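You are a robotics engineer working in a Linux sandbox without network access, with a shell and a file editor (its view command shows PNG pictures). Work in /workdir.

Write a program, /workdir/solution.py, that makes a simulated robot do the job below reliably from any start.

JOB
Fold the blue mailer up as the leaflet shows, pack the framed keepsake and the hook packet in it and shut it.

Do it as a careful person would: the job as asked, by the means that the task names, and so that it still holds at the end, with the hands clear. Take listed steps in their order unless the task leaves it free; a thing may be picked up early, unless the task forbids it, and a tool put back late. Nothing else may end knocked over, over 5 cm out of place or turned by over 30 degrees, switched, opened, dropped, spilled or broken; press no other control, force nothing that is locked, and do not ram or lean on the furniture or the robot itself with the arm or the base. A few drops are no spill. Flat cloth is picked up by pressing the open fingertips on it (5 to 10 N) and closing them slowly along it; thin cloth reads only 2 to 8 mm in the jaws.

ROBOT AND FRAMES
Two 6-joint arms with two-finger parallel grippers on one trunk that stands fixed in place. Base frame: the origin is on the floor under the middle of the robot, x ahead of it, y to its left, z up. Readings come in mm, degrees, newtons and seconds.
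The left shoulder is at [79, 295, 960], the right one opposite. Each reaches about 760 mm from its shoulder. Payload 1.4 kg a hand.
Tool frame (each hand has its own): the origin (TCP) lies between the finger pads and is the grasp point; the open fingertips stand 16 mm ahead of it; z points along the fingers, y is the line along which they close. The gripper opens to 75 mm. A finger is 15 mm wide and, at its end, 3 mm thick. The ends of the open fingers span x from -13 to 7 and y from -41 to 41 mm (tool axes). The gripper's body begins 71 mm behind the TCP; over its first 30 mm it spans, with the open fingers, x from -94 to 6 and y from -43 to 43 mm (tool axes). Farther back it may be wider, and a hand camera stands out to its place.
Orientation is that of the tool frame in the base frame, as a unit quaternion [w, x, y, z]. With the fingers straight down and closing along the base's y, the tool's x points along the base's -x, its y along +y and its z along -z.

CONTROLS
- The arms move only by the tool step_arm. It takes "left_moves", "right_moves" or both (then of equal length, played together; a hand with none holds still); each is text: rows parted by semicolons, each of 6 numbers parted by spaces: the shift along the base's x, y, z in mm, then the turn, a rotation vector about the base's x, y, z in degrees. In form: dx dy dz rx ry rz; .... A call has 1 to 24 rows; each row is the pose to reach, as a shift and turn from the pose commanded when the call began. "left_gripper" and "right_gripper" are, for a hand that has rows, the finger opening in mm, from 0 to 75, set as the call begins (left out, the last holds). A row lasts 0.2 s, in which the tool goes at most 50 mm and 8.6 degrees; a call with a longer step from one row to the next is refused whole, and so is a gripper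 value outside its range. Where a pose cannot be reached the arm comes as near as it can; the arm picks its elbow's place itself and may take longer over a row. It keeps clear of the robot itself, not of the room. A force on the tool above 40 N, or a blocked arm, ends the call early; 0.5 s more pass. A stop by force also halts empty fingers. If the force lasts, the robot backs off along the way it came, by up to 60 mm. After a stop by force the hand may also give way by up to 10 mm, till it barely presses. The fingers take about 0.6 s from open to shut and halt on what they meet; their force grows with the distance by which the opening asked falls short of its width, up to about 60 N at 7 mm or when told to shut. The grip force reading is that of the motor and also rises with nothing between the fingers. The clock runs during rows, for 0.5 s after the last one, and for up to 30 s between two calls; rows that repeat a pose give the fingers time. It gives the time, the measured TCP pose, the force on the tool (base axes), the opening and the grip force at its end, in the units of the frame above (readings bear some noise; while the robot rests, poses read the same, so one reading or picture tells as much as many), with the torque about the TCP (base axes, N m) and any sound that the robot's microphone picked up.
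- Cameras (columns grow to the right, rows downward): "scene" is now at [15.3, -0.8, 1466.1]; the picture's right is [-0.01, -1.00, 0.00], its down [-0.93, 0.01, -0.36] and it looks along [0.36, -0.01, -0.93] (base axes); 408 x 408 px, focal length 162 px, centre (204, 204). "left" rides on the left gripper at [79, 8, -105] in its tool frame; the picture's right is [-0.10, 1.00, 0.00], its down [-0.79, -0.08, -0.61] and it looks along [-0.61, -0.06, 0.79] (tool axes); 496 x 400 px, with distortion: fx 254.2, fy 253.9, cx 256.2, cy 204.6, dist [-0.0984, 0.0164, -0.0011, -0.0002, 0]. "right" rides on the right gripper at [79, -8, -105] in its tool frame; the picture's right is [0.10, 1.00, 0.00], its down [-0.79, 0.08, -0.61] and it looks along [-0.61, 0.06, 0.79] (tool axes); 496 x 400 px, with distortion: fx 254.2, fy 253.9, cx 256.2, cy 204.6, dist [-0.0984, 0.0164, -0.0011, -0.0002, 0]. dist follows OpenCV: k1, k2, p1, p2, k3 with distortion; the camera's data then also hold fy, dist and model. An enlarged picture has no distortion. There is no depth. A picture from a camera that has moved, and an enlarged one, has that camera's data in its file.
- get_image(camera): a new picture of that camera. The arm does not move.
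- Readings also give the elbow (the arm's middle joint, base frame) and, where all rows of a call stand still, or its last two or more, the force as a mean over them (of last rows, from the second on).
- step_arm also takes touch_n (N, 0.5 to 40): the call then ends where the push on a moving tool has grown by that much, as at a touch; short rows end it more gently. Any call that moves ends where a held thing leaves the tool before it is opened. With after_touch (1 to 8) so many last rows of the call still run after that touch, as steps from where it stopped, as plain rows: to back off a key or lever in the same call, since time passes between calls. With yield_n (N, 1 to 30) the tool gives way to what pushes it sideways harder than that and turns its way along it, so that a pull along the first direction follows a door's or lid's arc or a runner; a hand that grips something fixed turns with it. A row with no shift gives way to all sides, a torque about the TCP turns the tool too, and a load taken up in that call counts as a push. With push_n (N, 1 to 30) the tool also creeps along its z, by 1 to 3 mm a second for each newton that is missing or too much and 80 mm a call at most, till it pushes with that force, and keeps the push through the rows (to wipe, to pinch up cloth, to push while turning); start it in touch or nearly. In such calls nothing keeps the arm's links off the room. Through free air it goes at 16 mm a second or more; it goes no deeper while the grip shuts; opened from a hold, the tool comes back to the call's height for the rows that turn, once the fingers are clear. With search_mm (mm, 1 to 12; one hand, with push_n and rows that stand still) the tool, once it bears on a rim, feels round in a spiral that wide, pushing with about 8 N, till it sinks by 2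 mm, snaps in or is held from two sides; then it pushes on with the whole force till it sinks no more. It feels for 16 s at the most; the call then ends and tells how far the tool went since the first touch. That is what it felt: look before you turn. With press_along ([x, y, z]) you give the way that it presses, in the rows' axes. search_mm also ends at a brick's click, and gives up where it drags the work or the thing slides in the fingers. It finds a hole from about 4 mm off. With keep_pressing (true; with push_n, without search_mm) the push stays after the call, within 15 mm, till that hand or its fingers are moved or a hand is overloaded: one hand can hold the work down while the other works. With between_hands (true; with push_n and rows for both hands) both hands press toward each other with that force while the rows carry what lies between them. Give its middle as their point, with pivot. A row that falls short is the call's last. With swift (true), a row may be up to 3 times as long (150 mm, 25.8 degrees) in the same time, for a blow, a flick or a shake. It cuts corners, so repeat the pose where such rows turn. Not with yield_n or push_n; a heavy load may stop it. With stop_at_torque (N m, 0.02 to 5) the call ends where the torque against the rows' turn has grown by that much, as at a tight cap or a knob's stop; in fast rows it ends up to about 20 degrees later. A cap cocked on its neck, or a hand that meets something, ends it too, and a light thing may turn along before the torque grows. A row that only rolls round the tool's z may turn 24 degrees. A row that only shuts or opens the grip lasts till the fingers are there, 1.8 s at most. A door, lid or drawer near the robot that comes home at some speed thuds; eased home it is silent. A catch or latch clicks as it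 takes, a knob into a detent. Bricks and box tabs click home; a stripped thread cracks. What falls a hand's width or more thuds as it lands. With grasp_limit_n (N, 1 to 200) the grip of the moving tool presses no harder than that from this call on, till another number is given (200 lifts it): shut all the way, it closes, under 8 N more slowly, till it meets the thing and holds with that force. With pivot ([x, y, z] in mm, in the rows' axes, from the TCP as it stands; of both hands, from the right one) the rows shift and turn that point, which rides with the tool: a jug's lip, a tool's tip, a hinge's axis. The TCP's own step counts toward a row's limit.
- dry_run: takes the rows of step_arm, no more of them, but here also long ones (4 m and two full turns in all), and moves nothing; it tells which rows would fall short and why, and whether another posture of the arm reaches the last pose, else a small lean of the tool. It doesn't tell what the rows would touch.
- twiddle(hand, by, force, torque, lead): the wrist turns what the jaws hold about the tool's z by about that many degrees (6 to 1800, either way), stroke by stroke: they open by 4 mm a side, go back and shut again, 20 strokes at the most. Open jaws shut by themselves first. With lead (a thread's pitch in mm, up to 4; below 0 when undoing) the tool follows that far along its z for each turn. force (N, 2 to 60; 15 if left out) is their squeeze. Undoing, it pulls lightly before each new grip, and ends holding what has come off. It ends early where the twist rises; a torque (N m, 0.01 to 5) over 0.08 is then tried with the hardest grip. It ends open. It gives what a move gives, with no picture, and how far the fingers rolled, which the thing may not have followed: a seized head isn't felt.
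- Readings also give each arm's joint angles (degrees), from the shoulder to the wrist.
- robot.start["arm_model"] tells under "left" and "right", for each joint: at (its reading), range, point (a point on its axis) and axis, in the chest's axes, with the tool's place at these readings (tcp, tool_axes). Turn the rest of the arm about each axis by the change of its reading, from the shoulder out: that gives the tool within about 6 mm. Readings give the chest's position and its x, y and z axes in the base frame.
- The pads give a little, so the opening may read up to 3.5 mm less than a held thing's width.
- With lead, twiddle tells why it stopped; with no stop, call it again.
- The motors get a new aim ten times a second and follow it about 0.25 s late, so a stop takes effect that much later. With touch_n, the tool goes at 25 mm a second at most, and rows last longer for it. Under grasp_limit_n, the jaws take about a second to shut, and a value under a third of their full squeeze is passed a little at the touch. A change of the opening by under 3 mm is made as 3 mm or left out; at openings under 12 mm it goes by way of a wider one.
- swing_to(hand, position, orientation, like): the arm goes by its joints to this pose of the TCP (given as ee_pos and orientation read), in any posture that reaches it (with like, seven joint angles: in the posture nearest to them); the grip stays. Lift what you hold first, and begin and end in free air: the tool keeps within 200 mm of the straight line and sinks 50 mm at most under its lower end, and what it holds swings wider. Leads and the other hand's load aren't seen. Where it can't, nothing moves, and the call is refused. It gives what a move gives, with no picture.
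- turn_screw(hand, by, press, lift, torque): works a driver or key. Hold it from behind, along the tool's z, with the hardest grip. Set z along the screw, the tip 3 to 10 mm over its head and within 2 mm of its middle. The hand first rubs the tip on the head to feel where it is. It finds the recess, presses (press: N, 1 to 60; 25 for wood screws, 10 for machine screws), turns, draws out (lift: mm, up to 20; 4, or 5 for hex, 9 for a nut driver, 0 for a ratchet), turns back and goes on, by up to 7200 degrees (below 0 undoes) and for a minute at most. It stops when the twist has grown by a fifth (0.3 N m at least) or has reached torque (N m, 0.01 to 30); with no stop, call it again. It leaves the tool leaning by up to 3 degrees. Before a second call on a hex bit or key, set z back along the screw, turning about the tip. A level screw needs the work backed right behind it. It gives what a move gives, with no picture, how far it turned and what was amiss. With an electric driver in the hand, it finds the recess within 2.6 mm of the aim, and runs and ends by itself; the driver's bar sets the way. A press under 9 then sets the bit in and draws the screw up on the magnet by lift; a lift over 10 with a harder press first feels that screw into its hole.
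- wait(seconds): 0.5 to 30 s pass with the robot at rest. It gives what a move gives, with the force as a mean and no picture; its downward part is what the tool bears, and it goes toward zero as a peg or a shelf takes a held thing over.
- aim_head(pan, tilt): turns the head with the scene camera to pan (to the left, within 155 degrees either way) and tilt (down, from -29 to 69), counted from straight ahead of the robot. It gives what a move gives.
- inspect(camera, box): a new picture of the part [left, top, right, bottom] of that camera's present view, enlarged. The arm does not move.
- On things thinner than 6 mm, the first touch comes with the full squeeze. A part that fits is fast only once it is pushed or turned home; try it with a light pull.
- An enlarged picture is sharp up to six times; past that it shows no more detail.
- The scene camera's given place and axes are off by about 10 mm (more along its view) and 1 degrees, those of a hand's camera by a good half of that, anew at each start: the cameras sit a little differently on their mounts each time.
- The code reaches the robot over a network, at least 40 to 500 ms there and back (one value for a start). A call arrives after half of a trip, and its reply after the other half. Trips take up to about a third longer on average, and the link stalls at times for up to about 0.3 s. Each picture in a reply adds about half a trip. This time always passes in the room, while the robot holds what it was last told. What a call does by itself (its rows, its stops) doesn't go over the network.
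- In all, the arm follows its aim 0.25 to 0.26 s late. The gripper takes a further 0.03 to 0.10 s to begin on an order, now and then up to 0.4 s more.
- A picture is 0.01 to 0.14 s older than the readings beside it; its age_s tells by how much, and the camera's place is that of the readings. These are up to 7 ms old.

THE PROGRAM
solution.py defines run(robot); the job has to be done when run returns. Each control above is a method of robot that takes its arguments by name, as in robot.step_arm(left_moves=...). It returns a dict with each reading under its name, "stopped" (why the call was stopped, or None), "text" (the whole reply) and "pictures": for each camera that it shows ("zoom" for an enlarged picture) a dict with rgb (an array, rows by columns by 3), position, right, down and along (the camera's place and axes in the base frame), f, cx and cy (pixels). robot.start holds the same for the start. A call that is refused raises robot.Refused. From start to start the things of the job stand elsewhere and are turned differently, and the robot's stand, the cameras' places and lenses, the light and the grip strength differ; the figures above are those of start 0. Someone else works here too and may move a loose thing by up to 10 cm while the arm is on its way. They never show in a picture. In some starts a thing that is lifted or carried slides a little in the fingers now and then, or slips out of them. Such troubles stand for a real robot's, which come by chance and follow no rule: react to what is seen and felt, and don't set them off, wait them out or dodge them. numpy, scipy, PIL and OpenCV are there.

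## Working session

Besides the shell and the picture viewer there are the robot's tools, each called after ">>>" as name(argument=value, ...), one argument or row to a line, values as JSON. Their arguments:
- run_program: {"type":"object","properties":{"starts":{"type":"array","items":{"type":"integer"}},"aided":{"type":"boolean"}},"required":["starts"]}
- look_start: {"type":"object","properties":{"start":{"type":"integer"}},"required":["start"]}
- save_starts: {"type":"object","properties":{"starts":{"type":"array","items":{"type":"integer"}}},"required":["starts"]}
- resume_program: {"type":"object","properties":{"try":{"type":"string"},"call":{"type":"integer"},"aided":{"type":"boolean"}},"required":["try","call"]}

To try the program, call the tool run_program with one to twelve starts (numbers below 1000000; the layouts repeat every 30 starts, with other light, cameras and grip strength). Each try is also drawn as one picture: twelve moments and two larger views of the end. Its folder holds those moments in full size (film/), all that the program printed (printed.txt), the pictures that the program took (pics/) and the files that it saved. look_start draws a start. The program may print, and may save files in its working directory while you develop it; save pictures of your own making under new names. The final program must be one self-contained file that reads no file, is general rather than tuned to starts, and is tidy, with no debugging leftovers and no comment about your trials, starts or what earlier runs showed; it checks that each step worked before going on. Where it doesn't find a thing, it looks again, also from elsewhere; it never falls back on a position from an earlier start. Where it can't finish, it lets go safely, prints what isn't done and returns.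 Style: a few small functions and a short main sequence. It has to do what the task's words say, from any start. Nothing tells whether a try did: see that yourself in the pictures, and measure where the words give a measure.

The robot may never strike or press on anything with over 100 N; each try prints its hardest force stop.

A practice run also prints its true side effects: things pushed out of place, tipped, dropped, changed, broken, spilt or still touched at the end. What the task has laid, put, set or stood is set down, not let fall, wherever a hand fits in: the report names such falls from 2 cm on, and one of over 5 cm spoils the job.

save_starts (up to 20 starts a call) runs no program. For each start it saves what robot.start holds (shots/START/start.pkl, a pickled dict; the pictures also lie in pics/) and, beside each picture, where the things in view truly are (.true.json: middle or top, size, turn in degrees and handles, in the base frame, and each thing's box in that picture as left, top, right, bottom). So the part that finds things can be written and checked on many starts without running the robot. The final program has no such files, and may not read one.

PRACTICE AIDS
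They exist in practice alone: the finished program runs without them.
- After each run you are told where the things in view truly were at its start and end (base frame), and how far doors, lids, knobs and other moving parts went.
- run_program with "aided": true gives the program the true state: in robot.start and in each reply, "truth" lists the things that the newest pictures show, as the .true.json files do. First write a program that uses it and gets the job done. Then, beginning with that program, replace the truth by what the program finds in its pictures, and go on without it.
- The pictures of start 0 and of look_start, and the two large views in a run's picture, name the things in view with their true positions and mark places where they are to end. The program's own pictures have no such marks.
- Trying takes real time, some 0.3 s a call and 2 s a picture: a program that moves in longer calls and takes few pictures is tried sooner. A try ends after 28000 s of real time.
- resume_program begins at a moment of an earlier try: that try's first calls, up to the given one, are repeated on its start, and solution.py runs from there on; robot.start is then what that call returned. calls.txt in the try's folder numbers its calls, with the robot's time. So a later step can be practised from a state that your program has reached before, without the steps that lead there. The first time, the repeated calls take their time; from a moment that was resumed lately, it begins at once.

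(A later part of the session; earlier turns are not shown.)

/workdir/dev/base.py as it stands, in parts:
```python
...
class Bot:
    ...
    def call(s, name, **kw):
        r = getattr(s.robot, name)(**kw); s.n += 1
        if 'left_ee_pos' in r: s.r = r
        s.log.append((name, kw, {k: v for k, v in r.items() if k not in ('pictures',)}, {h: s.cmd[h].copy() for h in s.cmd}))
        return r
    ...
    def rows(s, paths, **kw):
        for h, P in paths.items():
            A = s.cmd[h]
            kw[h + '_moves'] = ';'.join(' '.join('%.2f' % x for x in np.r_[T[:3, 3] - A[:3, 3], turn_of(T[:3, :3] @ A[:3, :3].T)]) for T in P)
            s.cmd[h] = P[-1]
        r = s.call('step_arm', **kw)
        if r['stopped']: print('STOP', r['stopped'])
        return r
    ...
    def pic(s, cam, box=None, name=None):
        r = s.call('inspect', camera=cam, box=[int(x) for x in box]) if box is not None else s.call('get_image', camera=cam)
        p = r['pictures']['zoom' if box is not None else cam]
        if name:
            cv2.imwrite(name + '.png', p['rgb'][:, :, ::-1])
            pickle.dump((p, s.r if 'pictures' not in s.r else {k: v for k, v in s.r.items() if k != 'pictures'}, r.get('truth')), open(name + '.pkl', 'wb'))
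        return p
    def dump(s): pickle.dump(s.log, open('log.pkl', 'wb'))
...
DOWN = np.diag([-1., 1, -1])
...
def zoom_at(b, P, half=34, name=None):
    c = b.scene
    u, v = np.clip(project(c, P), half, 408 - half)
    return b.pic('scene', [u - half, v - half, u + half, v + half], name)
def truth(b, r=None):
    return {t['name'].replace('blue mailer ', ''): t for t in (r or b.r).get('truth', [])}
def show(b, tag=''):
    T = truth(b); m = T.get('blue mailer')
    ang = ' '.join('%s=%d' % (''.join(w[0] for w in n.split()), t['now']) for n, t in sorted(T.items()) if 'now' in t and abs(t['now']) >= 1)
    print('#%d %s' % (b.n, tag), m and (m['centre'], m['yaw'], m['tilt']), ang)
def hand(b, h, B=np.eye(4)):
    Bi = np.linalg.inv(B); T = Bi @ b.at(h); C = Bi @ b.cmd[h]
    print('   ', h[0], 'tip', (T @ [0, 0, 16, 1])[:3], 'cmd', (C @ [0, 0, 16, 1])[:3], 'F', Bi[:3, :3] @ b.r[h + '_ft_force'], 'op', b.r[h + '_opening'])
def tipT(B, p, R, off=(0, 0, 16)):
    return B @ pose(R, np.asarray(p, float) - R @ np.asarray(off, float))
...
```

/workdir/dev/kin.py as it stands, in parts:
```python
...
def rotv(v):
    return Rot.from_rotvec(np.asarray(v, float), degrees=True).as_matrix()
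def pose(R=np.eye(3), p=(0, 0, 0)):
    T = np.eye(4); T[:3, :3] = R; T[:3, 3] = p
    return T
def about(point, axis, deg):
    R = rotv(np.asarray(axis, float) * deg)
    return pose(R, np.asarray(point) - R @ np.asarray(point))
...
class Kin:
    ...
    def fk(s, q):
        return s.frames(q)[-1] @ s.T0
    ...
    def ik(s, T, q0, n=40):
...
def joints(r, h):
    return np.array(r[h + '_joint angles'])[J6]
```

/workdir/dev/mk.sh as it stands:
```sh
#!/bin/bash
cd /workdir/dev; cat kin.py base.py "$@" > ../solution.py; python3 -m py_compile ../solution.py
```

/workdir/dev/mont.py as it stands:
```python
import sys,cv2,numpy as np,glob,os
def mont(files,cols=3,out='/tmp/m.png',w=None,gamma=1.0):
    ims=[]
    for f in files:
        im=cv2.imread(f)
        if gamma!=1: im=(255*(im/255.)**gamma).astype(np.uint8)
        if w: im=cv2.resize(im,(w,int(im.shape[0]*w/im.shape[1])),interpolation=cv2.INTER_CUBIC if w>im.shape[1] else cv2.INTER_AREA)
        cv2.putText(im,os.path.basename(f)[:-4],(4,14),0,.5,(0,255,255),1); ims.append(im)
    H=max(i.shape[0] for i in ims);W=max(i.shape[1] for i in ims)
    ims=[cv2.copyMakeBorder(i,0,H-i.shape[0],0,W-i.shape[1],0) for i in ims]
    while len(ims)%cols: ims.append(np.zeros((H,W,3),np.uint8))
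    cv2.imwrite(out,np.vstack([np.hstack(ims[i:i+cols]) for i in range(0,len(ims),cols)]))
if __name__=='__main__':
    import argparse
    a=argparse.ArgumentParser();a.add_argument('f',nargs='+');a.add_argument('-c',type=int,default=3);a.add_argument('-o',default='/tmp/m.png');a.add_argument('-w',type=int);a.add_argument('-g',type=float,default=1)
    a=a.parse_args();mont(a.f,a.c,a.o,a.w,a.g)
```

>>> run_program(
  starts=[6],
  aided=true,
)

```text
start 6: the program ran to its end; ended at 20 s after 26 calls; force stops 0; side effects: mailer is still touched; picture: runs/005_start6/film.png
truly, at the start (base frame, mm): blue mailer middle [372.0, 51.0, 741.0], turned -91.0 degrees; framed keepsake middle [372.0, -333.0, 754.0], turned 138.0 degrees; blue mailer inside top [376.0, 51.0, 743.0], turned -91.0 degrees; hook packet middle [447.0, -260.0, 754.0], turned 129.0 degrees; goods board middle [404.0, -302.0, 743.0], turned 134.0 degrees; blue mailer right inner wall middle [369.0, -150.0, 741.0], turned to 0.0 degrees (shut 90.0, open 0.0); blue mailer front wall middle [280.0, 52.0, 741.0], turned to 0.0 degrees (shut 90.0, open 0.0); blue mailer right wall top middle [370.0, -117.0, 741.0], turned to 0.0 degrees (shut 90.0, open 0.0); blue mailer left front ear middle [283.0, 179.0, 741.0], turned to -0.0 degrees (shut 90.0, open 0.0); blue mailer right outer wall middle [370.0, -83.0, 741.0], turned to 0.0 degrees (shut 90.0, open 0.0); blue mailer right front ear middle [280.0, -75.0, 741.0], turned to -0.0 degrees (shut 90.0, open 0.0); blue mailer left outer wall middle [373.0, 185.0, 741.0], turned to 0.0 degrees (shut 90.0, open 0.0); blue mailer right back ear middle [461.0, -78.0, 741.0], turned to 0.0 degrees (shut 90.0, open 0.0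); blue mailer left wall top middle [374.0, 219.0, 741.0], turned to 0.0 degrees (shut 90.0, open 0.0); blue mailer back wall middle [464.0, 50.0, 741.0], turned to -0.0 degrees (shut 90.0, open 0.0); blue mailer left inner wall middle [374.0, 252.0, 741.0], turned to 0.0 degrees (shut 90.0, open 0.0)
truly, at the end (base frame, mm): blue mailer middle [372.0, 51.0, 741.0], turned -91.0 degrees; framed keepsake middle [372.0, -333.0, 754.0], turned 138.0 degrees; blue mailer inside top [376.0, 51.0, 743.0], turned -91.0 degrees; hook packet middle [447.0, -260.0, 754.0], turned 129.0 degrees; blue mailer left outer wall middle [373.0, 185.0, 741.0], turned to 0.0 degrees (shut 90.0, open 0.0); blue mailer right inner wall middle [369.0, -150.0, 742.0], turned to 0.0 degrees (shut 90.0, open 0.0); blue mailer left front ear middle [283.0, 179.0, 741.0], turned to 0.0 degrees (shut 90.0, open 0.0); goods board middle [404.0, -302.0, 743.0], turned 134.0 degrees; blue mailer left wall top middle [374.0, 219.0, 741.0], turned to -0.0 degrees (shut 90.0, open 0.0); blue mailer front wall middle [280.0, 52.0, 741.0], turned to 0.0 degrees (shut 90.0, open 0.0); blue mailer right wall top middle [370.0, -117.0, 742.0], turned to -0.0 degrees (shut 90.0, open 0.0); blue mailer left back ear middle [464.0, 177.0, 741.0], turned to 0.0 degrees (shut 90.0, open 0.0); blue mailer back wall middle [464.0, 50.0, 741.0], turned to -0.0 degrees (shut 90.0, open 0.0); blue mailer left inner wall middle [374.0, 252.0, 741.0], turned to -0.0 degrees (shut 90.0, open 0.0); blue mailer right outer wall middle [370.0, -83.0, 742.0], turned to 0.0 degrees (shut 90.0, open 0.0); blue mailer right front ear middle [280.0, -76.0, 742.0], turned to 0.0 degrees (shut 90.0, open 0.0)
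truly, parts that move: blue mailer right inner wall turns from 90 (shut) to 0 (open) degrees: 0 at the start, 0 to 0 on the way, 0 at the end; blue mailer front wall turns from 90 (shut) to 0 (open) degrees: 0 at the start, 0 to 0 on the way, 0 at the end; blue mailer right wall top turns from 90 (shut) to 0 (open) degrees: 0 at the start, 0 to 0 on the way, -0 at the end; blue mailer left front ear turns from 90 (shut) to 0 (open) degrees: -0 at the start, -0 to -0 on the way, 0 at the end; blue mailer right outer wall turns from 90 (shut) to 0 (open) degrees: 0 at the start, 0 to 0 on the way, 0 at the end; blue mailer right front ear turns from 90 (shut) to 0 (open) degrees: -0 at the start, -0 to -0 on the way, 0 at the end; blue mailer left outer wall turns from 90 (shut) to 0 (open) degrees: 0 at the start, 0 to 0 on the way, 0 at the end; blue mailer right back ear turns from 90 (shut) to 0 (open) degrees: 0 at the start, 0 to 0 on the way, -0 at the end
    l tip [-20.8  64.   32.8] cmd [-20.  60.  30.] F [-0.5 -0.1  0.6] op 0.0
    r tip [  -1.8 -258.1   31.6] cmd [  -0. -255.   30.] F [-0.   0.6  1.4] op 0.0
    l tip [-15.8  60.   21.3] cmd [-20.  60.  15.] F [-0.4 -0.7  1.8] op 0.0
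    r tip [   2.3 -255.1   19.1] cmd [  -0. -255.   15.] F [0.4 0.5 2. ] op 0.0
    l tip [-14.   59.2  17. ] cmd [-20.  60.  10.] F [-0.6 -0.7  2.4] op 0.0
    r tip [   4.3 -255.1   15.4] cmd [  -0. -255.   10.] F [0.2 0.6 2.1] op 0.0
    l tip [-13.9  59.3  12.3] cmd [-20.  60.   5.] F [ 0.1 -0.3  2.1] op 0.0
    r tip [   4.3 -255.2   10.1] cmd [  -0. -255.    5.] F [-0.3  1.5  2.9] op 0.0
    l tip [-14.7  59.5   7.2] cmd [-20.  60.  -0.] F [ 0.  -0.1  2.2] op 0.0
    r tip [   4.  -255.     5.3] cmd [  -0. -255.    0.] F [-0.7  1.8  2.5] op 0.0
    l tip [-14.1  59.1   5. ] cmd [-20.  60.  -5.] F [-0.2  0.4  5.3] op 0.0
    r tip [   3.6 -255.3    0. ] cmd [  -0. -255.   -5.] F [-0.8  0.6  2. ] op 0.0
    l tip [-14.4  58.7   4.6] cmd [-20.  60. -10.] F [-0.1  1.   7.5] op 0.0
    r tip [   4.8 -255.1   -1.8] cmd [  -0. -255.  -10.] F [-0.7  0.4  4.6] op 0.0
    r tip [   3.1 -243.9   -1.1] cmd [  -0. -240.   -2.] F [2.8 0.7 0.7] op 0.0
#11  ([372.0, 51.0, 741.0], -91.0, 0) 
    r tip [   2.5 -233.7   -1.3] cmd [  -0. -230.   -2.] F [ 1.4 -0.2  0.9] op 0.0
#12  ([372.0, 51.0, 741.0], -91.0, 0) 
    r tip [   3.  -229.8   -1.5] cmd [  -0. -220.   -2.] F [ 3.1 -6.6  3.7] op 0.0
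#13  ([372.0, 51.0, 741.0], -91.0, 0) 
    r tip [   3.  -229.5   -1.5] cmd [   0. -215.   -2.] F [ 4.1 -7.4  4. ] op 0.0
#14  ([372.0, 51.0, 741.0], -91.0, 0) 
    r tip [   3.  -229.6   -1.3] cmd [   0. -215.    5.] F [ 4.2 -6.  -0.1] op 0.0
#17  ([372.0, 51.0, 741.0], -91.0, 0) 
    r tip [   1.5 -229.4    0.5] cmd [   0. -215.   12.] F [ 4.2 -4.  -2.4] op 0.0
#18  ([372.0, 51.0, 741.0], -91.0, 0) 
    r tip [   1.5 -217.2   11.9] cmd [   0. -212.   20.] F [ 3.4 -1.3 -3.6] op 0.0
#19  ([372.0, 51.0, 741.0], -91.0, 0) 
    r tip [  -0.4 -209.4   21. ] cmd [  -0. -205.   30.] F [ 2.8 -0.3 -3. ] op 0.0
#20  ([372.0, 51.0, 741.0], -91.0, 0) 
    r tip [  -4.8 -200.7   24.1] cmd [  -0. -195.   35.] F [ 0.8 -0.4 -3.7] op 0.0
#21  ([372.0, 51.0, 741.0], -91.0, 0) 
    r tip [  -7.3 -184.6   29.8] cmd [  -0. -180.   40.] F [-0.7 -0.5 -3.1] op 0.0
#22  ([372.0, 51.0, 741.0], -91.0, 0) 
#25  ([372.0, 51.0, 741.0], -91.0, 0) 
#26  ([372.0, 51.0, 741.0], -91.0, 0)
```

```bash
cd /workdir/runs/005_start6; python3 ../../dev/mont.py r0.png r1.png r2.png s0.png s1.png s2.png -g 0.7
```

```text
(no output)
```

View /tmp/m.png

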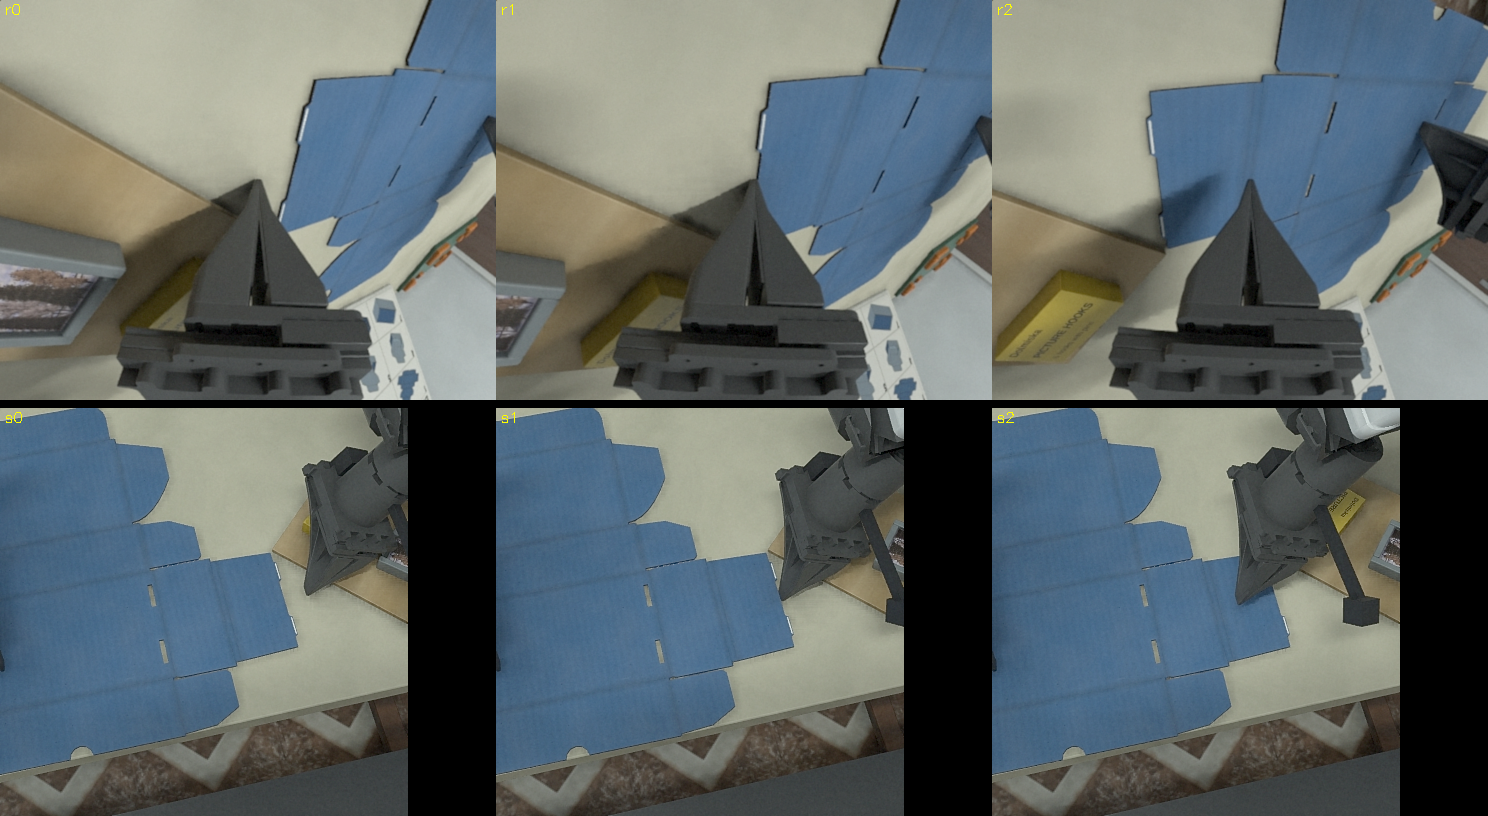

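```bash
cd /workdir/dev && cat >> base.py <<'E'
import sys
class Tee:
    def __init__(s): s.f = open('out.txt', 'w')
    def write(s, x): s.f.write(x); s.f.flush()
    def flush(s): pass
def quiet(): sys.stdout = Tee()
E
cat > e2.py <<'E'
def run(robot):
    quiet()
    b=Bot(robot); b.scene=robot.start['pictures']['scene']
    m=truth(b)['blue mailer']
    B=pose(rotv([0,0,m['yaw']+90]),m['centre'][:2]+[740])
    RL=rotv([-20,0,0])@DOWN
    b.go(left=tipT(B,(-20,70,30),RL),left_gripper=0)
    b.go(left=tipT(B,(-20,70,-20),RL),step=10)
    for tilt,op in ((45,40),(30,40),(15,50),(8,0)):
        print('tilt',tilt,op)
        RR=rotv([tilt,0,0])@DOWN; off=(-3,-op/2-1.5,16) if op else (-3,0,16)
        go=lambda v,z,**k:b.go(right=tipT(B,(0,v,z),RR,off),right_gripper=op,**k)
        go(-245,40); go(-245,-10,step=10); go(-240,-4)
        go(-210,-4,step=10); hand(b,'right',B); show(b)
        zoom_at(b,B[:3,3]+[0,-200,0],34,name=f's{tilt}a')
        for v,z in ((-210,8),(-210,14),(-210,20),(-205,30),(-195,40)):
            go(v,z); hand(b,'right',B); show(b)
        zoom_at(b,B[:3,3]+[0,-200,0],34,name=f's{tilt}b')
        go(-260,40); show(b)
    b.dump()
E
./mk.sh e2.py
```

```text
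(no output)
```

>>> run_program(
  starts=[24],
  aided=true,
)

```text
start 24: the program ran to its end; ended at 57 s after 50 calls; force stops 0; side effects: mailer is still touched; picture: runs/006_start24/film.png
truly, at the start (base frame, mm): blue mailer middle [342.0, 151.0, 741.0], turned -90.0 degrees; framed keepsake middle [283.0, -235.0, 754.0], turned 120.0 degrees; blue mailer inside top [346.0, 151.0, 743.0], turned -90.0 degrees; hook packet middle [377.0, -189.0, 754.0], turned 111.0 degrees; goods board middle [323.0, -215.0, 743.0], turned 116.0 degrees; blue mailer front wall middle [250.0, 151.0, 741.0], turned to 0.0 degrees (shut 90.0, open 0.0); blue mailer right outer wall middle [343.0, 17.0, 741.0], turned to 0.0 degrees (shut 90.0, open 0.0); blue mailer right front ear middle [252.0, 23.0, 741.0], turned to -0.0 degrees (shut 90.0, open 0.0); blue mailer back wall middle [434.0, 152.0, 741.0], turned to -0.0 degrees (shut 90.0, open 0.0); blue mailer right inner wall middle [343.0, -50.0, 741.0], turned to 0.0 degrees (shut 90.0, open 0.0); blue mailer right wall top middle [343.0, -17.0, 741.0], turned to 0.0 degrees (shut 90.0, open 0.0); blue mailer left outer wall middle [340.0, 285.0, 741.0], turned to 0.0 degrees (shut 90.0, open 0.0); blue mailer left front ear middle [250.0, 278.0, 741.0], turned to -0.0 degrees (shut 90.0, open 0.0); blue mailer right back ear middle [433.0, 25.0, 741.0], turned to 0.0 degrees (shut 90.0, open 0.0); blue mailer left wall top middle [340.0, 319.0, 741.0], turned to 0.0 degrees (shut 90.0, open 0.0); blue mailer left back ear middle [431.0, 279.0, 741.0], turned to 0.0 degrees (shut 90.0, open 0.0)
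truly, at the end (base frame, mm): blue mailer middle [340.0, 151.0, 741.0], turned -90.0 degrees; framed keepsake middle [283.0, -235.0, 754.0], turned 120.0 degrees; blue mailer inside top [344.0, 151.0, 743.0], turned -90.0 degrees; hook packet middle [377.0, -189.0, 754.0], turned 111.0 degrees; blue mailer left outer wall middle [341.0, 285.0, 742.0], turned to 0.0 degrees (shut 90.0, open 0.0); blue mailer right inner wall middle [340.0, -50.0, 742.0], turned to 0.3 degrees (shut 90.0, open 0.0); blue mailer left front ear middle [250.0, 279.0, 742.0], turned to 0.0 degrees (shut 90.0, open 0.0); blue mailer left wall top middle [341.0, 319.0, 742.0], turned to -0.0 degrees (shut 90.0, open 0.0); blue mailer right wall top middle [340.0, -17.0, 742.0], turned to 0.1 degrees (shut 90.0, open 0.0); blue mailer front wall middle [249.0, 151.0, 742.0], turned to 0.0 degrees (shut 90.0, open 0.0); goods board middle [323.0, -215.0, 743.0], turned 116.0 degrees; blue mailer left back ear middle [432.0, 278.0, 742.0], turned to 0.0 degrees (shut 90.0, open 0.0); blue mailer left inner wall middle [341.0, 352.0, 742.0], turned to -0.0 degrees (shut 90.0, open 0.0); blue mailer back wall middle [433.0, 150.0, 742.0], turned to 0.0 degrees (shut 90.0, open 0.0); blue mailer right outer wall middle [340.0, 17.0, 742.0], turned to 0.0 degrees (shut 90.0, open 0.0); blue mailer right front ear middle [249.0, 24.0, 742.0], turned to 0.0 degrees (shut 90.0, open 0.0)
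truly, parts that move: blue mailer front wall turns from 90 (shut) to 0 (open) degrees: 0 at the start, 0 to 0 on the way, 0 at the end; blue mailer right outer wall turns from 90 (shut) to 0 (open) degrees: 0 at the start, 0 to 4.6 on the way, 0 at the end; blue mailer right front ear turns from 90 (shut) to 0 (open) degrees: -0 at the start, -0 to -0 on the way, 0 at the end; blue mailer back wall turns from 90 (shut) to 0 (open) degrees: -0 at the start, -0 to -0 on the way, 0 at the end; blue mailer right inner wall turns from 90 (shut) to 0 (open) degrees: 0 at the start, 0 to 5.7 on the way, 0.3 at the end; blue mailer right wall top turns from 90 (shut) to 0 (open) degrees: 0 at the start, 0 to 6.1 on the way, 0.1 at the end; blue mailer left outer wall turns from 90 (shut) to 0 (open) degrees: 0 at the start, 0 to 0 on the way, 0 at the end; blue mailer left front ear turns from 90 (shut) to 0 (open) degrees: -0 at the start, -0 to -0 on the way, 0 at the end
```

```bash
cd /workdir/runs; cd $(ls -d * | tail -1); cat out.txt;  python3 ../../dev/mont.py s*a.png s*b.png -c 4 -g 0.7
```

```text
tilt 45 40
    r tip [  -4.8 -210.8   16.7] cmd [  -3.  -194.8   11.2] F [ -3.  -11.1   7.9] op 40.0
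#6  ([342.0, 151.0, 741.0], -90.0, 0) 
    r tip [  -4.6 -210.6   16.9] cmd [  -3.  -194.8   23.2] F [-0.1 -6.8  1.3] op 40.2
#8  ([342.0, 151.0, 741.0], -90.0, 0) 
    r tip [  -4.7 -210.4   17. ] cmd [  -3.  -194.8   29.2] F [ 0.4 -6.9 -1. ] op 40.2
#9  ([342.0, 151.0, 741.0], -90.0, 0) 
    r tip [  -8.5 -201.1   23.8] cmd [  -3.  -194.8   35.2] F [-0.5 -0.1 -4. ] op 40.0
#10  ([342.0, 151.0, 741.0], -90.0, 0) 
    r tip [  -6.1 -194.2   34.1] cmd [  -3.  -189.8   45.2] F [-1.3 -0.8 -3.5] op 40.0
#11  ([342.0, 151.0, 741.0], -90.0, 0) 
    r tip [  -6.3 -183.4   45.9] cmd [  -3.  -179.8   55.2] F [-0.6 -0.6 -3.9] op 40.0
#12  ([342.0, 151.0, 741.0], -90.0, 0) 
#14  ([342.0, 151.0, 741.0], -89.0, 0) 
tilt 30 40
    r tip [  -2.4 -221.9    9.3] cmd [  -3.  -191.4    6.8] F [ -1.9 -13.4  11.3] op 40.4
#18  ([342.0, 151.0, 741.0], -89.0, 0) 
    r tip [  -5.3 -206.9   12.5] cmd [  -3.  -191.4   18.8] F [-1.4 -3.9  2. ] op 40.2
#20  ([342.0, 151.0, 741.0], -90.0, 0) 
    r tip [  -5.2 -206.8   12.8] cmd [  -3.  -191.4   24.8] F [-0.3 -3.8 -1.2] op 40.0
#21  ([342.0, 151.0, 741.0], -90.0, 0) 
    r tip [  -8.7 -199.3   16.7] cmd [  -3.  -191.4   30.8] F [ 0.3 -0.2 -4. ] op 40.0
#22  ([342.0, 151.0, 741.0], -90.0, 0) 
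    r tip [  -5.1 -192.3   30.4] cmd [  -3.  -186.4   40.8] F [ 0.  -0.4 -2.8] op 40.0
#23  ([342.0, 151.0, 741.0], -90.0, 0) 
    r tip [  -6.6 -181.2   40. ] cmd [  -3.  -176.4   50.8] F [-0.1 -0.2 -2.9] op 40.0
#24  ([342.0, 151.0, 741.0], -90.0, 0) 
#26  ([342.0, 151.0, 741.0], -90.0, 0) 
tilt 15 50
    r tip [  -3.3 -203.2    6.5] cmd [  -3.  -184.4    2.9] F [-4.1 -8.6  4.3] op 50.2
#30  ([342.0, 151.0, 741.0], -90.0, 0) 
    r tip [  -3.3 -203.3    7.3] cmd [  -3.  -184.4   14.9] F [-2.5 -5.4 -0.6] op 50.2
#32  ([342.0, 151.0, 741.0], -90.0, 0) 
    r tip [  -3.4 -203.1    8.9] cmd [  -3.  -184.4   20.9] F [-0.7 -5.  -1.9] op 50.2
#33  ([342.0, 151.0, 741.0], -90.0, 0) row=1
    r tip [  -3.4 -203.4   11.1] cmd [  -3.  -184.4   26.9] F [ 1.  -3.6 -3.4] op 50.2
#34  ([342.0, 151.0, 741.0], -90.0, 0) row=1
    r tip [  -4.2 -202.4   20.8] cmd [  -3.  -179.4   36.9] F [ 1.3 -3.8 -2.5] op 50.2
#35  ([341.0, 151.0, 741.0], -90.0, 0) riw=2 row=3 rwt=2
    r tip [  -4.7 -200.2   28.4] cmd [  -3.  -169.4   46.9] F [ 0.4 -6.2 -3.3] op 50.4
#36  ([341.0, 151.0, 741.0], -90.0, 0) riw=5 row=4 rwt=6
#38  ([341.0, 151.0, 741.0], -90.0, 0) 
tilt 8 0
    r tip [  -3.4 -230.1   -0.1] cmd [  -3. -210.   -4.] F [-4.1 -8.9  4.4] op 0.0
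#42  ([341.0, 151.0, 741.0], -90.0, 0) 
    r tip [  -3.2 -230.4    1.1] cmd [  -3. -210.    8.] F [-1.1 -5.7 -0.3] op 0.0
#44  ([341.0, 151.0, 741.0], -90.0, 0) 
    r tip [  -3.2 -230.3    3.5] cmd [  -3. -210.   14.] F [ 0.7 -4.8 -2.3] op 0.0
#45  ([341.0, 151.0, 741.0], -90.0, 0) row=1
    r tip [  -3.6 -230.2    5.3] cmd [  -3. -210.   20.] F [ 1.5 -4.4 -4. ] op 0.0
#46  ([341.0, 151.0, 741.0], -90.0, 0) row=1
    r tip [  -5.3 -229.3   15.1] cmd [  -3. -205.   30.] F [ 1.2 -4.9 -3.6] op 0.0
#47  ([341.0, 151.0, 741.0], -90.0, 0) riw=2 row=3 rwt=2
    r tip [  -5.4 -227.3   23.6] cmd [  -3. -195.   40.] F [ 2.3 -6.  -1.7] op 0.0
#48  ([340.0, 151.0, 741.0], -90.0, 0) riw=5 row=4 rwt=6
#50  ([340.0, 151.0, 741.0], -90.0, 0) 
```

```bash
cd /workdir/dev && cat > e3.py <<'E'
def run(robot):
    quiet()
    b=Bot(robot); b.scene=robot.start['pictures']['scene']
    m=truth(b)['blue mailer']
    B=pose(rotv([0,0,m['yaw']+90]),m['centre'][:2]+[740])
    RL=rotv([-20,0,0])@DOWN
    b.go(left=tipT(B,(20,80,30),RL),left_gripper=0)
    b.go(left=tipT(B,(20,80,-25),RL),step=10)
    # front wall, pushed along +u
    RR=rotv([0,-8,0])@rotv([0,0,90])@DOWN
    print(b.kin['right'].ik(tipT(B,(-130,-50,0),RR),joints(b.r,'right')))
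    go=lambda u,z,**k:b.go(right=tipT(B,(u,-50,z),RR,(-3,0,16)),right_gripper=0,**k)
    go(-140,60); go(-140,-10,step=10); go(-135,-4); go(-105,-4,step=10); hand(b,'right',B); show(b)
    for a in (15,30,45,60):
        go(-61.5-48*np.cos(np.radians(a)),7+55*np.sin(np.radians(a)),step=10); hand(b,'right',B); show(b,a)
    go(-140,50); show(b,'rel'); b.call('wait',seconds=5); show(b,'5s')
    go(-140,15)
    for a in (90,110,130,150,170):
        go(-130,15);go(-95,20,step=10)
        for c in range(70,a+1,20):
            go(-61.5-45*np.cos(np.radians(c))-4,45*np.sin(np.radians(c))+(0 if c<150 else -4),step=10)
        hand(b,'right',B); show(b,a)
        zoom_at(b,B[:3,3]+[-40,0,0],45,name=f's{a}a')
        b.go(right=b.cmd['right']@pose(p=(0,0,-70)));go(-140,80); show(b,'rel'); b.call('wait',seconds=5); show(b,'5s')
    b.call('wait',seconds=30); show(b,'30s')
    b.call('wait',seconds=30); show(b,'30s')
    zoom_at(b,B[:3,3]+[-40,0,0],45,name=f'send')
    b.dump()
E
./mk.sh e3.py
```

```text
(no output)
```

>>> run_program(
  starts=[10],
  aided=true,
)

```text
start 10: the program ran to its end; ended at 162 s after 66 calls; force stops 0; side effects: mailer is still touched; picture: runs/007_start10/film.png
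truly, at the start (base frame, mm): blue mailer middle [389.0, 60.0, 741.0], turned -93.0 degrees; framed keepsake middle [585.0, -194.0, 754.0], turned -82.0 degrees; blue mailer inside top [393.0, 60.0, 743.0], turned -93.0 degrees; hook packet middle [480.0, -201.0, 754.0], turned -91.0 degrees; blue mailer right inner wall middle [377.0, -141.0, 741.0], turned to 0.0 degrees (shut 90.0, open 0.0); blue mailer right wall top middle [379.0, -107.0, 741.0], turned to 0.0 degrees (shut 90.0, open 0.0); blue mailer front wall middle [298.0, 66.0, 741.0], turned to 0.0 degrees (shut 90.0, open 0.0); blue mailer right outer wall middle [381.0, -74.0, 741.0], turned to 0.0 degrees (shut 90.0, open 0.0); blue mailer right front ear middle [291.0, -62.0, 741.0], turned to -0.0 degrees (shut 90.0, open 0.0); blue mailer right back ear middle [472.0, -72.0, 741.0], turned to 0.0 degrees (shut 90.0, open 0.0); blue mailer left front ear middle [306.0, 193.0, 741.0], turned to -0.0 degrees (shut 90.0, open 0.0); goods board middle [540.0, -197.0, 743.0], turned -86.0 degrees; blue mailer left outer wall middle [397.0, 194.0, 741.0], turned to 0.0 degrees (shut 90.0, open 0.0); blue mailer back wall middle [481.0, 55.0, 741.0], turned to -0.0 degrees (shut 90.0, open 0.0); blue mailer left wall top middle [399.0, 228.0, 741.0], turned to 0.0 degrees (shut 90.0, open 0.0); blue mailer right lid wing middle [566.0, -65.0, 741.0], turned to 0.0 degrees (shut 90.0, open 0.0)
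truly, at the end (base frame, mm): blue mailer middle [390.0, 59.0, 741.0], turned -93.0 degrees; framed keepsake middle [585.0, -194.0, 754.0], turned -82.0 degrees; blue mailer inside top [394.0, 59.0, 743.0], turned -93.0 degrees; hook packet middle [480.0, -201.0, 754.0], turned -91.0 degrees; blue mailer left outer wall middle [398.0, 193.0, 741.0], turned to 0.0 degrees (shut 90.0, open 0.0); blue mailer left back ear middle [488.0, 181.0, 741.0], turned to 0.0 degrees (shut 90.0, open 0.0); blue mailer left wall top middle [400.0, 227.0, 741.0], turned to -0.0 degrees (shut 90.0, open 0.0); blue mailer front wall middle [298.0, 65.0, 742.0], turned to 0.0 degrees (shut 90.0, open 0.0); blue mailer back wall middle [482.0, 54.0, 741.0], turned to 0.0 degrees (shut 90.0, open 0.0); blue mailer left inner wall middle [402.0, 260.0, 741.0], turned to -0.0 degrees (shut 90.0, open 0.0); blue mailer left front ear middle [307.0, 192.0, 741.0], turned to 0.0 degrees (shut 90.0, open 0.0); blue mailer right front ear middle [291.0, -62.0, 742.0], turned to -0.0 degrees (shut 90.0, open 0.0); blue mailer left lid wing middle [580.0, 163.0, 741.0], turned to 0.0 degrees (shut 90.0, open 0.0); blue mailer lid middle [572.0, 48.0, 741.0], turned to -0.0 degrees (shut 90.0, open 0.0); blue mailer right outer wall middle [382.0, -75.0, 741.0], turned to -0.0 degrees (shut 90.0, open 0.0); blue mailer right wall top middle [379.0, -108.0, 741.0], turned to -0.0 degrees (shut 90.0, open 0.0)
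truly, parts that move: blue mailer right inner wall turns from 90 (shut) to 0 (open) degrees: 0 at the start, 0 to 0 on the way, 0 at the end; blue mailer right wall top turns from 90 (shut) to 0 (open) degrees: 0 at the start, 0 to 0 on the way, -0 at the end; blue mailer front wall turns from 90 (shut) to 0 (open) degrees: 0 at the start, 0 to 0 on the way, 0 at the end; blue mailer right outer wall turns from 90 (shut) to 0 (open) degrees: 0 at the start, 0 to 0 on the way, -0 at the end; blue mailer right front ear turns from 90 (shut) to 0 (open) degrees: -0 at the start, -0 to -0 on the way, -0 at the end; blue mailer right back ear turns from 90 (shut) to 0 (open) degrees: 0 at the start, 0 to 0 on the way, -0 at the end; blue mailer left front ear turns from 90 (shut) to 0 (open) degrees: -0 at the start, -0 to -0 on the way, 0 at the end; blue mailer left outer wall turns from 90 (shut) to 0 (open) degrees: 0 at the start, 0 to 0 on the way, 0 at the end
```

```bash
cd /workdir/runs; cd $(ls -d * | tail -1); cat out.txt;  python3 ../../dev/mont.py s*a.png send.png -c 3 -g 0.7
```

```text
(array([ 64.4,  43.3,  99.3,  34.4,  97.4, -22.8]), np.float64(0.0073359651873405015))
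    r tip [-138.3  -48.1   -1.9] cmd [-105.  -53.   -4.] F [-10.2  -4.4   2.6] op 0.0
#6  ([389.0, 60.0, 741.0], -93.0, 0) 
    r tip [-137.8  -50.4    1.3] cmd [-107.9  -53.    21.2] F [-5.1  1.1 -5.3] op 0.0
#7 15 ([389.0, 60.0, 741.0], -93.0, 0) 
    r tip [-110.5  -55.8   23. ] cmd [-103.1  -53.    34.5] F [-0.   0.1 -3.2] op 0.0
#8 30 ([389.0, 60.0, 741.0], -93.0, 0) 
    r tip [-105.2  -57.9   32.5] cmd [-95.4 -53.   45.9] F [-0.7  0.6 -2.8] op 0.0
#9 45 ([389.0, 60.0, 741.0], -93.0, 0) 
    r tip [-94.8 -57.8  40.3] cmd [-85.5 -53.   54.6] F [-1.1  0.1 -3.3] op 0.0
#10 60 ([389.0, 60.0, 741.0], -93.0, 0) 
#11 rel ([389.0, 60.0, 741.0], -93.0, 0) 
#12 5s ([389.0, 60.0, 741.0], -93.0, 0) 
    r tip [-69.  -50.9  47.1] cmd [-65.5 -53.   45. ] F [-3.3 -5.4  0.4] op 0.0
#17 90 ([389.0, 60.0, 741.0], -93.0, 0) 
#20 rel ([389.0, 60.0, 741.0], -93.0, 0) 
#21 5s ([389.0, 60.0, 741.0], -93.0, 0) 
    r tip [-51.5 -50.5  47.1] cmd [-50.1 -53.   42.3] F [-4.8 -6.6  0.7] op 0.0
#26 110 ([389.0, 60.0, 741.0], -93.0, 0) 
#29 rel ([389.0, 60.0, 741.0], -93.0, 0) 
#30 5s ([389.0, 60.0, 741.0], -93.0, 0) 
    r tip [-39.6 -52.1  39.4] cmd [-36.6 -53.   34.5] F [-4.  -6.3  0.2] op 0.0
#36 130 ([389.0, 60.0, 741.0], -93.0, 0) 
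#39 rel ([389.0, 60.0, 741.0], -93.0, 0) 
#40 5s ([389.0, 60.0, 741.0], -93.0, 0) 
    r tip [-31.5 -58.5  23.2] cmd [-26.5 -53.   18.5] F [-4.9 -5.1  1.3] op 0.0
#47 150 ([389.0, 60.0, 741.0], -93.0, 0) 
#50 rel ([389.0, 60.0, 741.0], -93.0, 0) 
#51 5s ([389.0, 60.0, 741.0], -93.0, 0) 
    r tip [-26.2 -55.5   9.5] cmd [-21.2 -53.    3.8] F [-4.  -5.4  2.6] op 0.0
#59 170 ([389.0, 60.0, 741.0], -93.0, 0) 
#62 rel ([389.0, 59.0, 741.0], -93.0, 0) 
#63 5s ([389.0, 59.0, 741.0], -93.0, 0) 
#64 30s ([390.0, 59.0, 741.0], -93.0, 0) 
#65 30s ([390.0, 59.0, 741.0], -93.0, 0) 
```

```bash
cd /workdir/dev && cat > e4.py <<'E'
def run(robot):
    quiet()
    b=Bot(robot); b.scene=robot.start['pictures']['scene']
    m=truth(b)['blue mailer']
    B=pose(rotv([0,0,m['yaw']+90]),m['centre'][:2]+[740])
    park={'left':pose(DOWN,(280,450,980)),'right':pose(DOWN,(280,-450,980))}
    b.go(**park,left_gripper=0,right_gripper=0)
    zoom_at(b,(B@[80,0,0,1])[:3],70,name='scene0')
    rng=np.random.default_rng(1)
    for h,s in (('left',1),('right',-1)):
        k=b.kin[h]; n=0
        while n<26:
            R=rotv([rng.uniform(-50,20)*s,rng.uniform(-45,30),0])@rotv([0,0,rng.uniform(-130,60)*s])@DOWN
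            T=tipT(B,(rng.uniform(-130,150),rng.uniform(-60,200)*s,rng.uniform(70,150)),R)
            q,e=k.ik(T,joints(b.r,h))
            if e>.5 or (q-k.range[:,0]).min()<8 or (k.range[:,1]-q).min()<8: continue
            L=np.linalg.inv(B)@T; c=L@[79,0,-105,1]; d=L@[-.61,0,.79,0]
            if d[2]>-.5: continue
            g=c-d*c[2]/d[2]
            if abs(g[0]-40)>140 or abs(g[1])>150: continue
            q0=k.ik(b.cmd[h],joints(b.r,h))[0]
            path=[k.fk(q0+(q-q0)*t) for t in np.linspace(0,1,int(np.abs(q-q0).max()/4)+3)[1:]]
            if min(P[2,3] for P in path)<800: continue
            path=[P for P in path]+[path[-1]]*2
            for i in range(0,len(path),24): b.rows({h:path[i:i+24]},swift=True)
            b.pic(h,name=f'{h}{n}'); n+=1
        b.go(**{h:park[h]})
    b.dump()
E
./mk.sh e4.py
cat > model.py <<'E'
CARD = 2.6

def mirrored(half):
    """Close an outline given for the left half of the blank."""
    return half + [(u, -v) for u, v in reversed(half)]

def blank_panels():
    """name -> (parent, point on the crease, crease axis, outline); u runs toward the lid, v to the left."""
    notch = [(-121.5 + 10.5 * np.cos(a), 10.5 * np.sin(a)) for a in np.radians([15, 45, 90])]
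    corner = [(276.5 + 20 * np.sin(a), 67 + 20 * np.cos(a)) for a in np.radians([0, 30, 60, 90])]
    P = {'base': (None, (0, 0), (0, 0), mirrored([(-61.5, 103.2), (61.5, 103.2)])),
         'front': ('base', (-61.5, 0), (0, 1), mirrored(notch + [(-121.5, 100), (-61.5, 100)])),
         'back': ('base', (61.5, 0), (0, -1), mirrored([(61.5, 100), (122.5, 100)])),
         'lid': ('back', (122.5, 0), (0, -1), mirrored([(122.5, 92), (242.5, 92)])),
         'tuck': ('lid', (242.5, 0), (0, -1), mirrored([(242.5, 87)] + corner))}
    ear = [(64, 100), (64, 152), (68.5, 157), (103.5, 157), (118, 131), (119.5, 100)]
    side = {'front_ear': ('front', 100, [(-u, v) for u, v in ear]),
            'back_ear': ('back', 100, ear),
            'outer': ('base', 103.2, [(-62, 103.2), (-62, 164.3), (62, 164.3), (62, 103.2)]),
            'top': ('outer', 164.3, [(-58, 164.3), (-58, 171), (58, 171), (58, 164.3)]),
            'inner': ('top', 171, [(-58, 171), (-55, 230.5), (55, 230.5), (58, 171)]),
            'wing': ('lid', 92, [(124.5, 92), (126, 101), (134, 114), (147, 126), (175, 143.5), (217, 143.5), (235.5, 92)])}
    for s, hand in ((1, 'left'), (-1, 'right')):
        for name, (parent, at, outline) in side.items():
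            parent = hand + '_' + parent if parent in side else parent
            P[hand + '_' + name] = (parent, (0, s * at), (s, 0), [(u, s * v) for u, v in outline])
    return P

PANELS = blank_panels()

def panel_frames(box, angles):
    F = {}
    for name, (parent, at, axis, _) in PANELS.items():
        F[name] = box if parent is None else F[parent] @ about((*at, 0), (*axis, 0), angles.get(name, 0))
    return F
E

```

```text
(no output)
```

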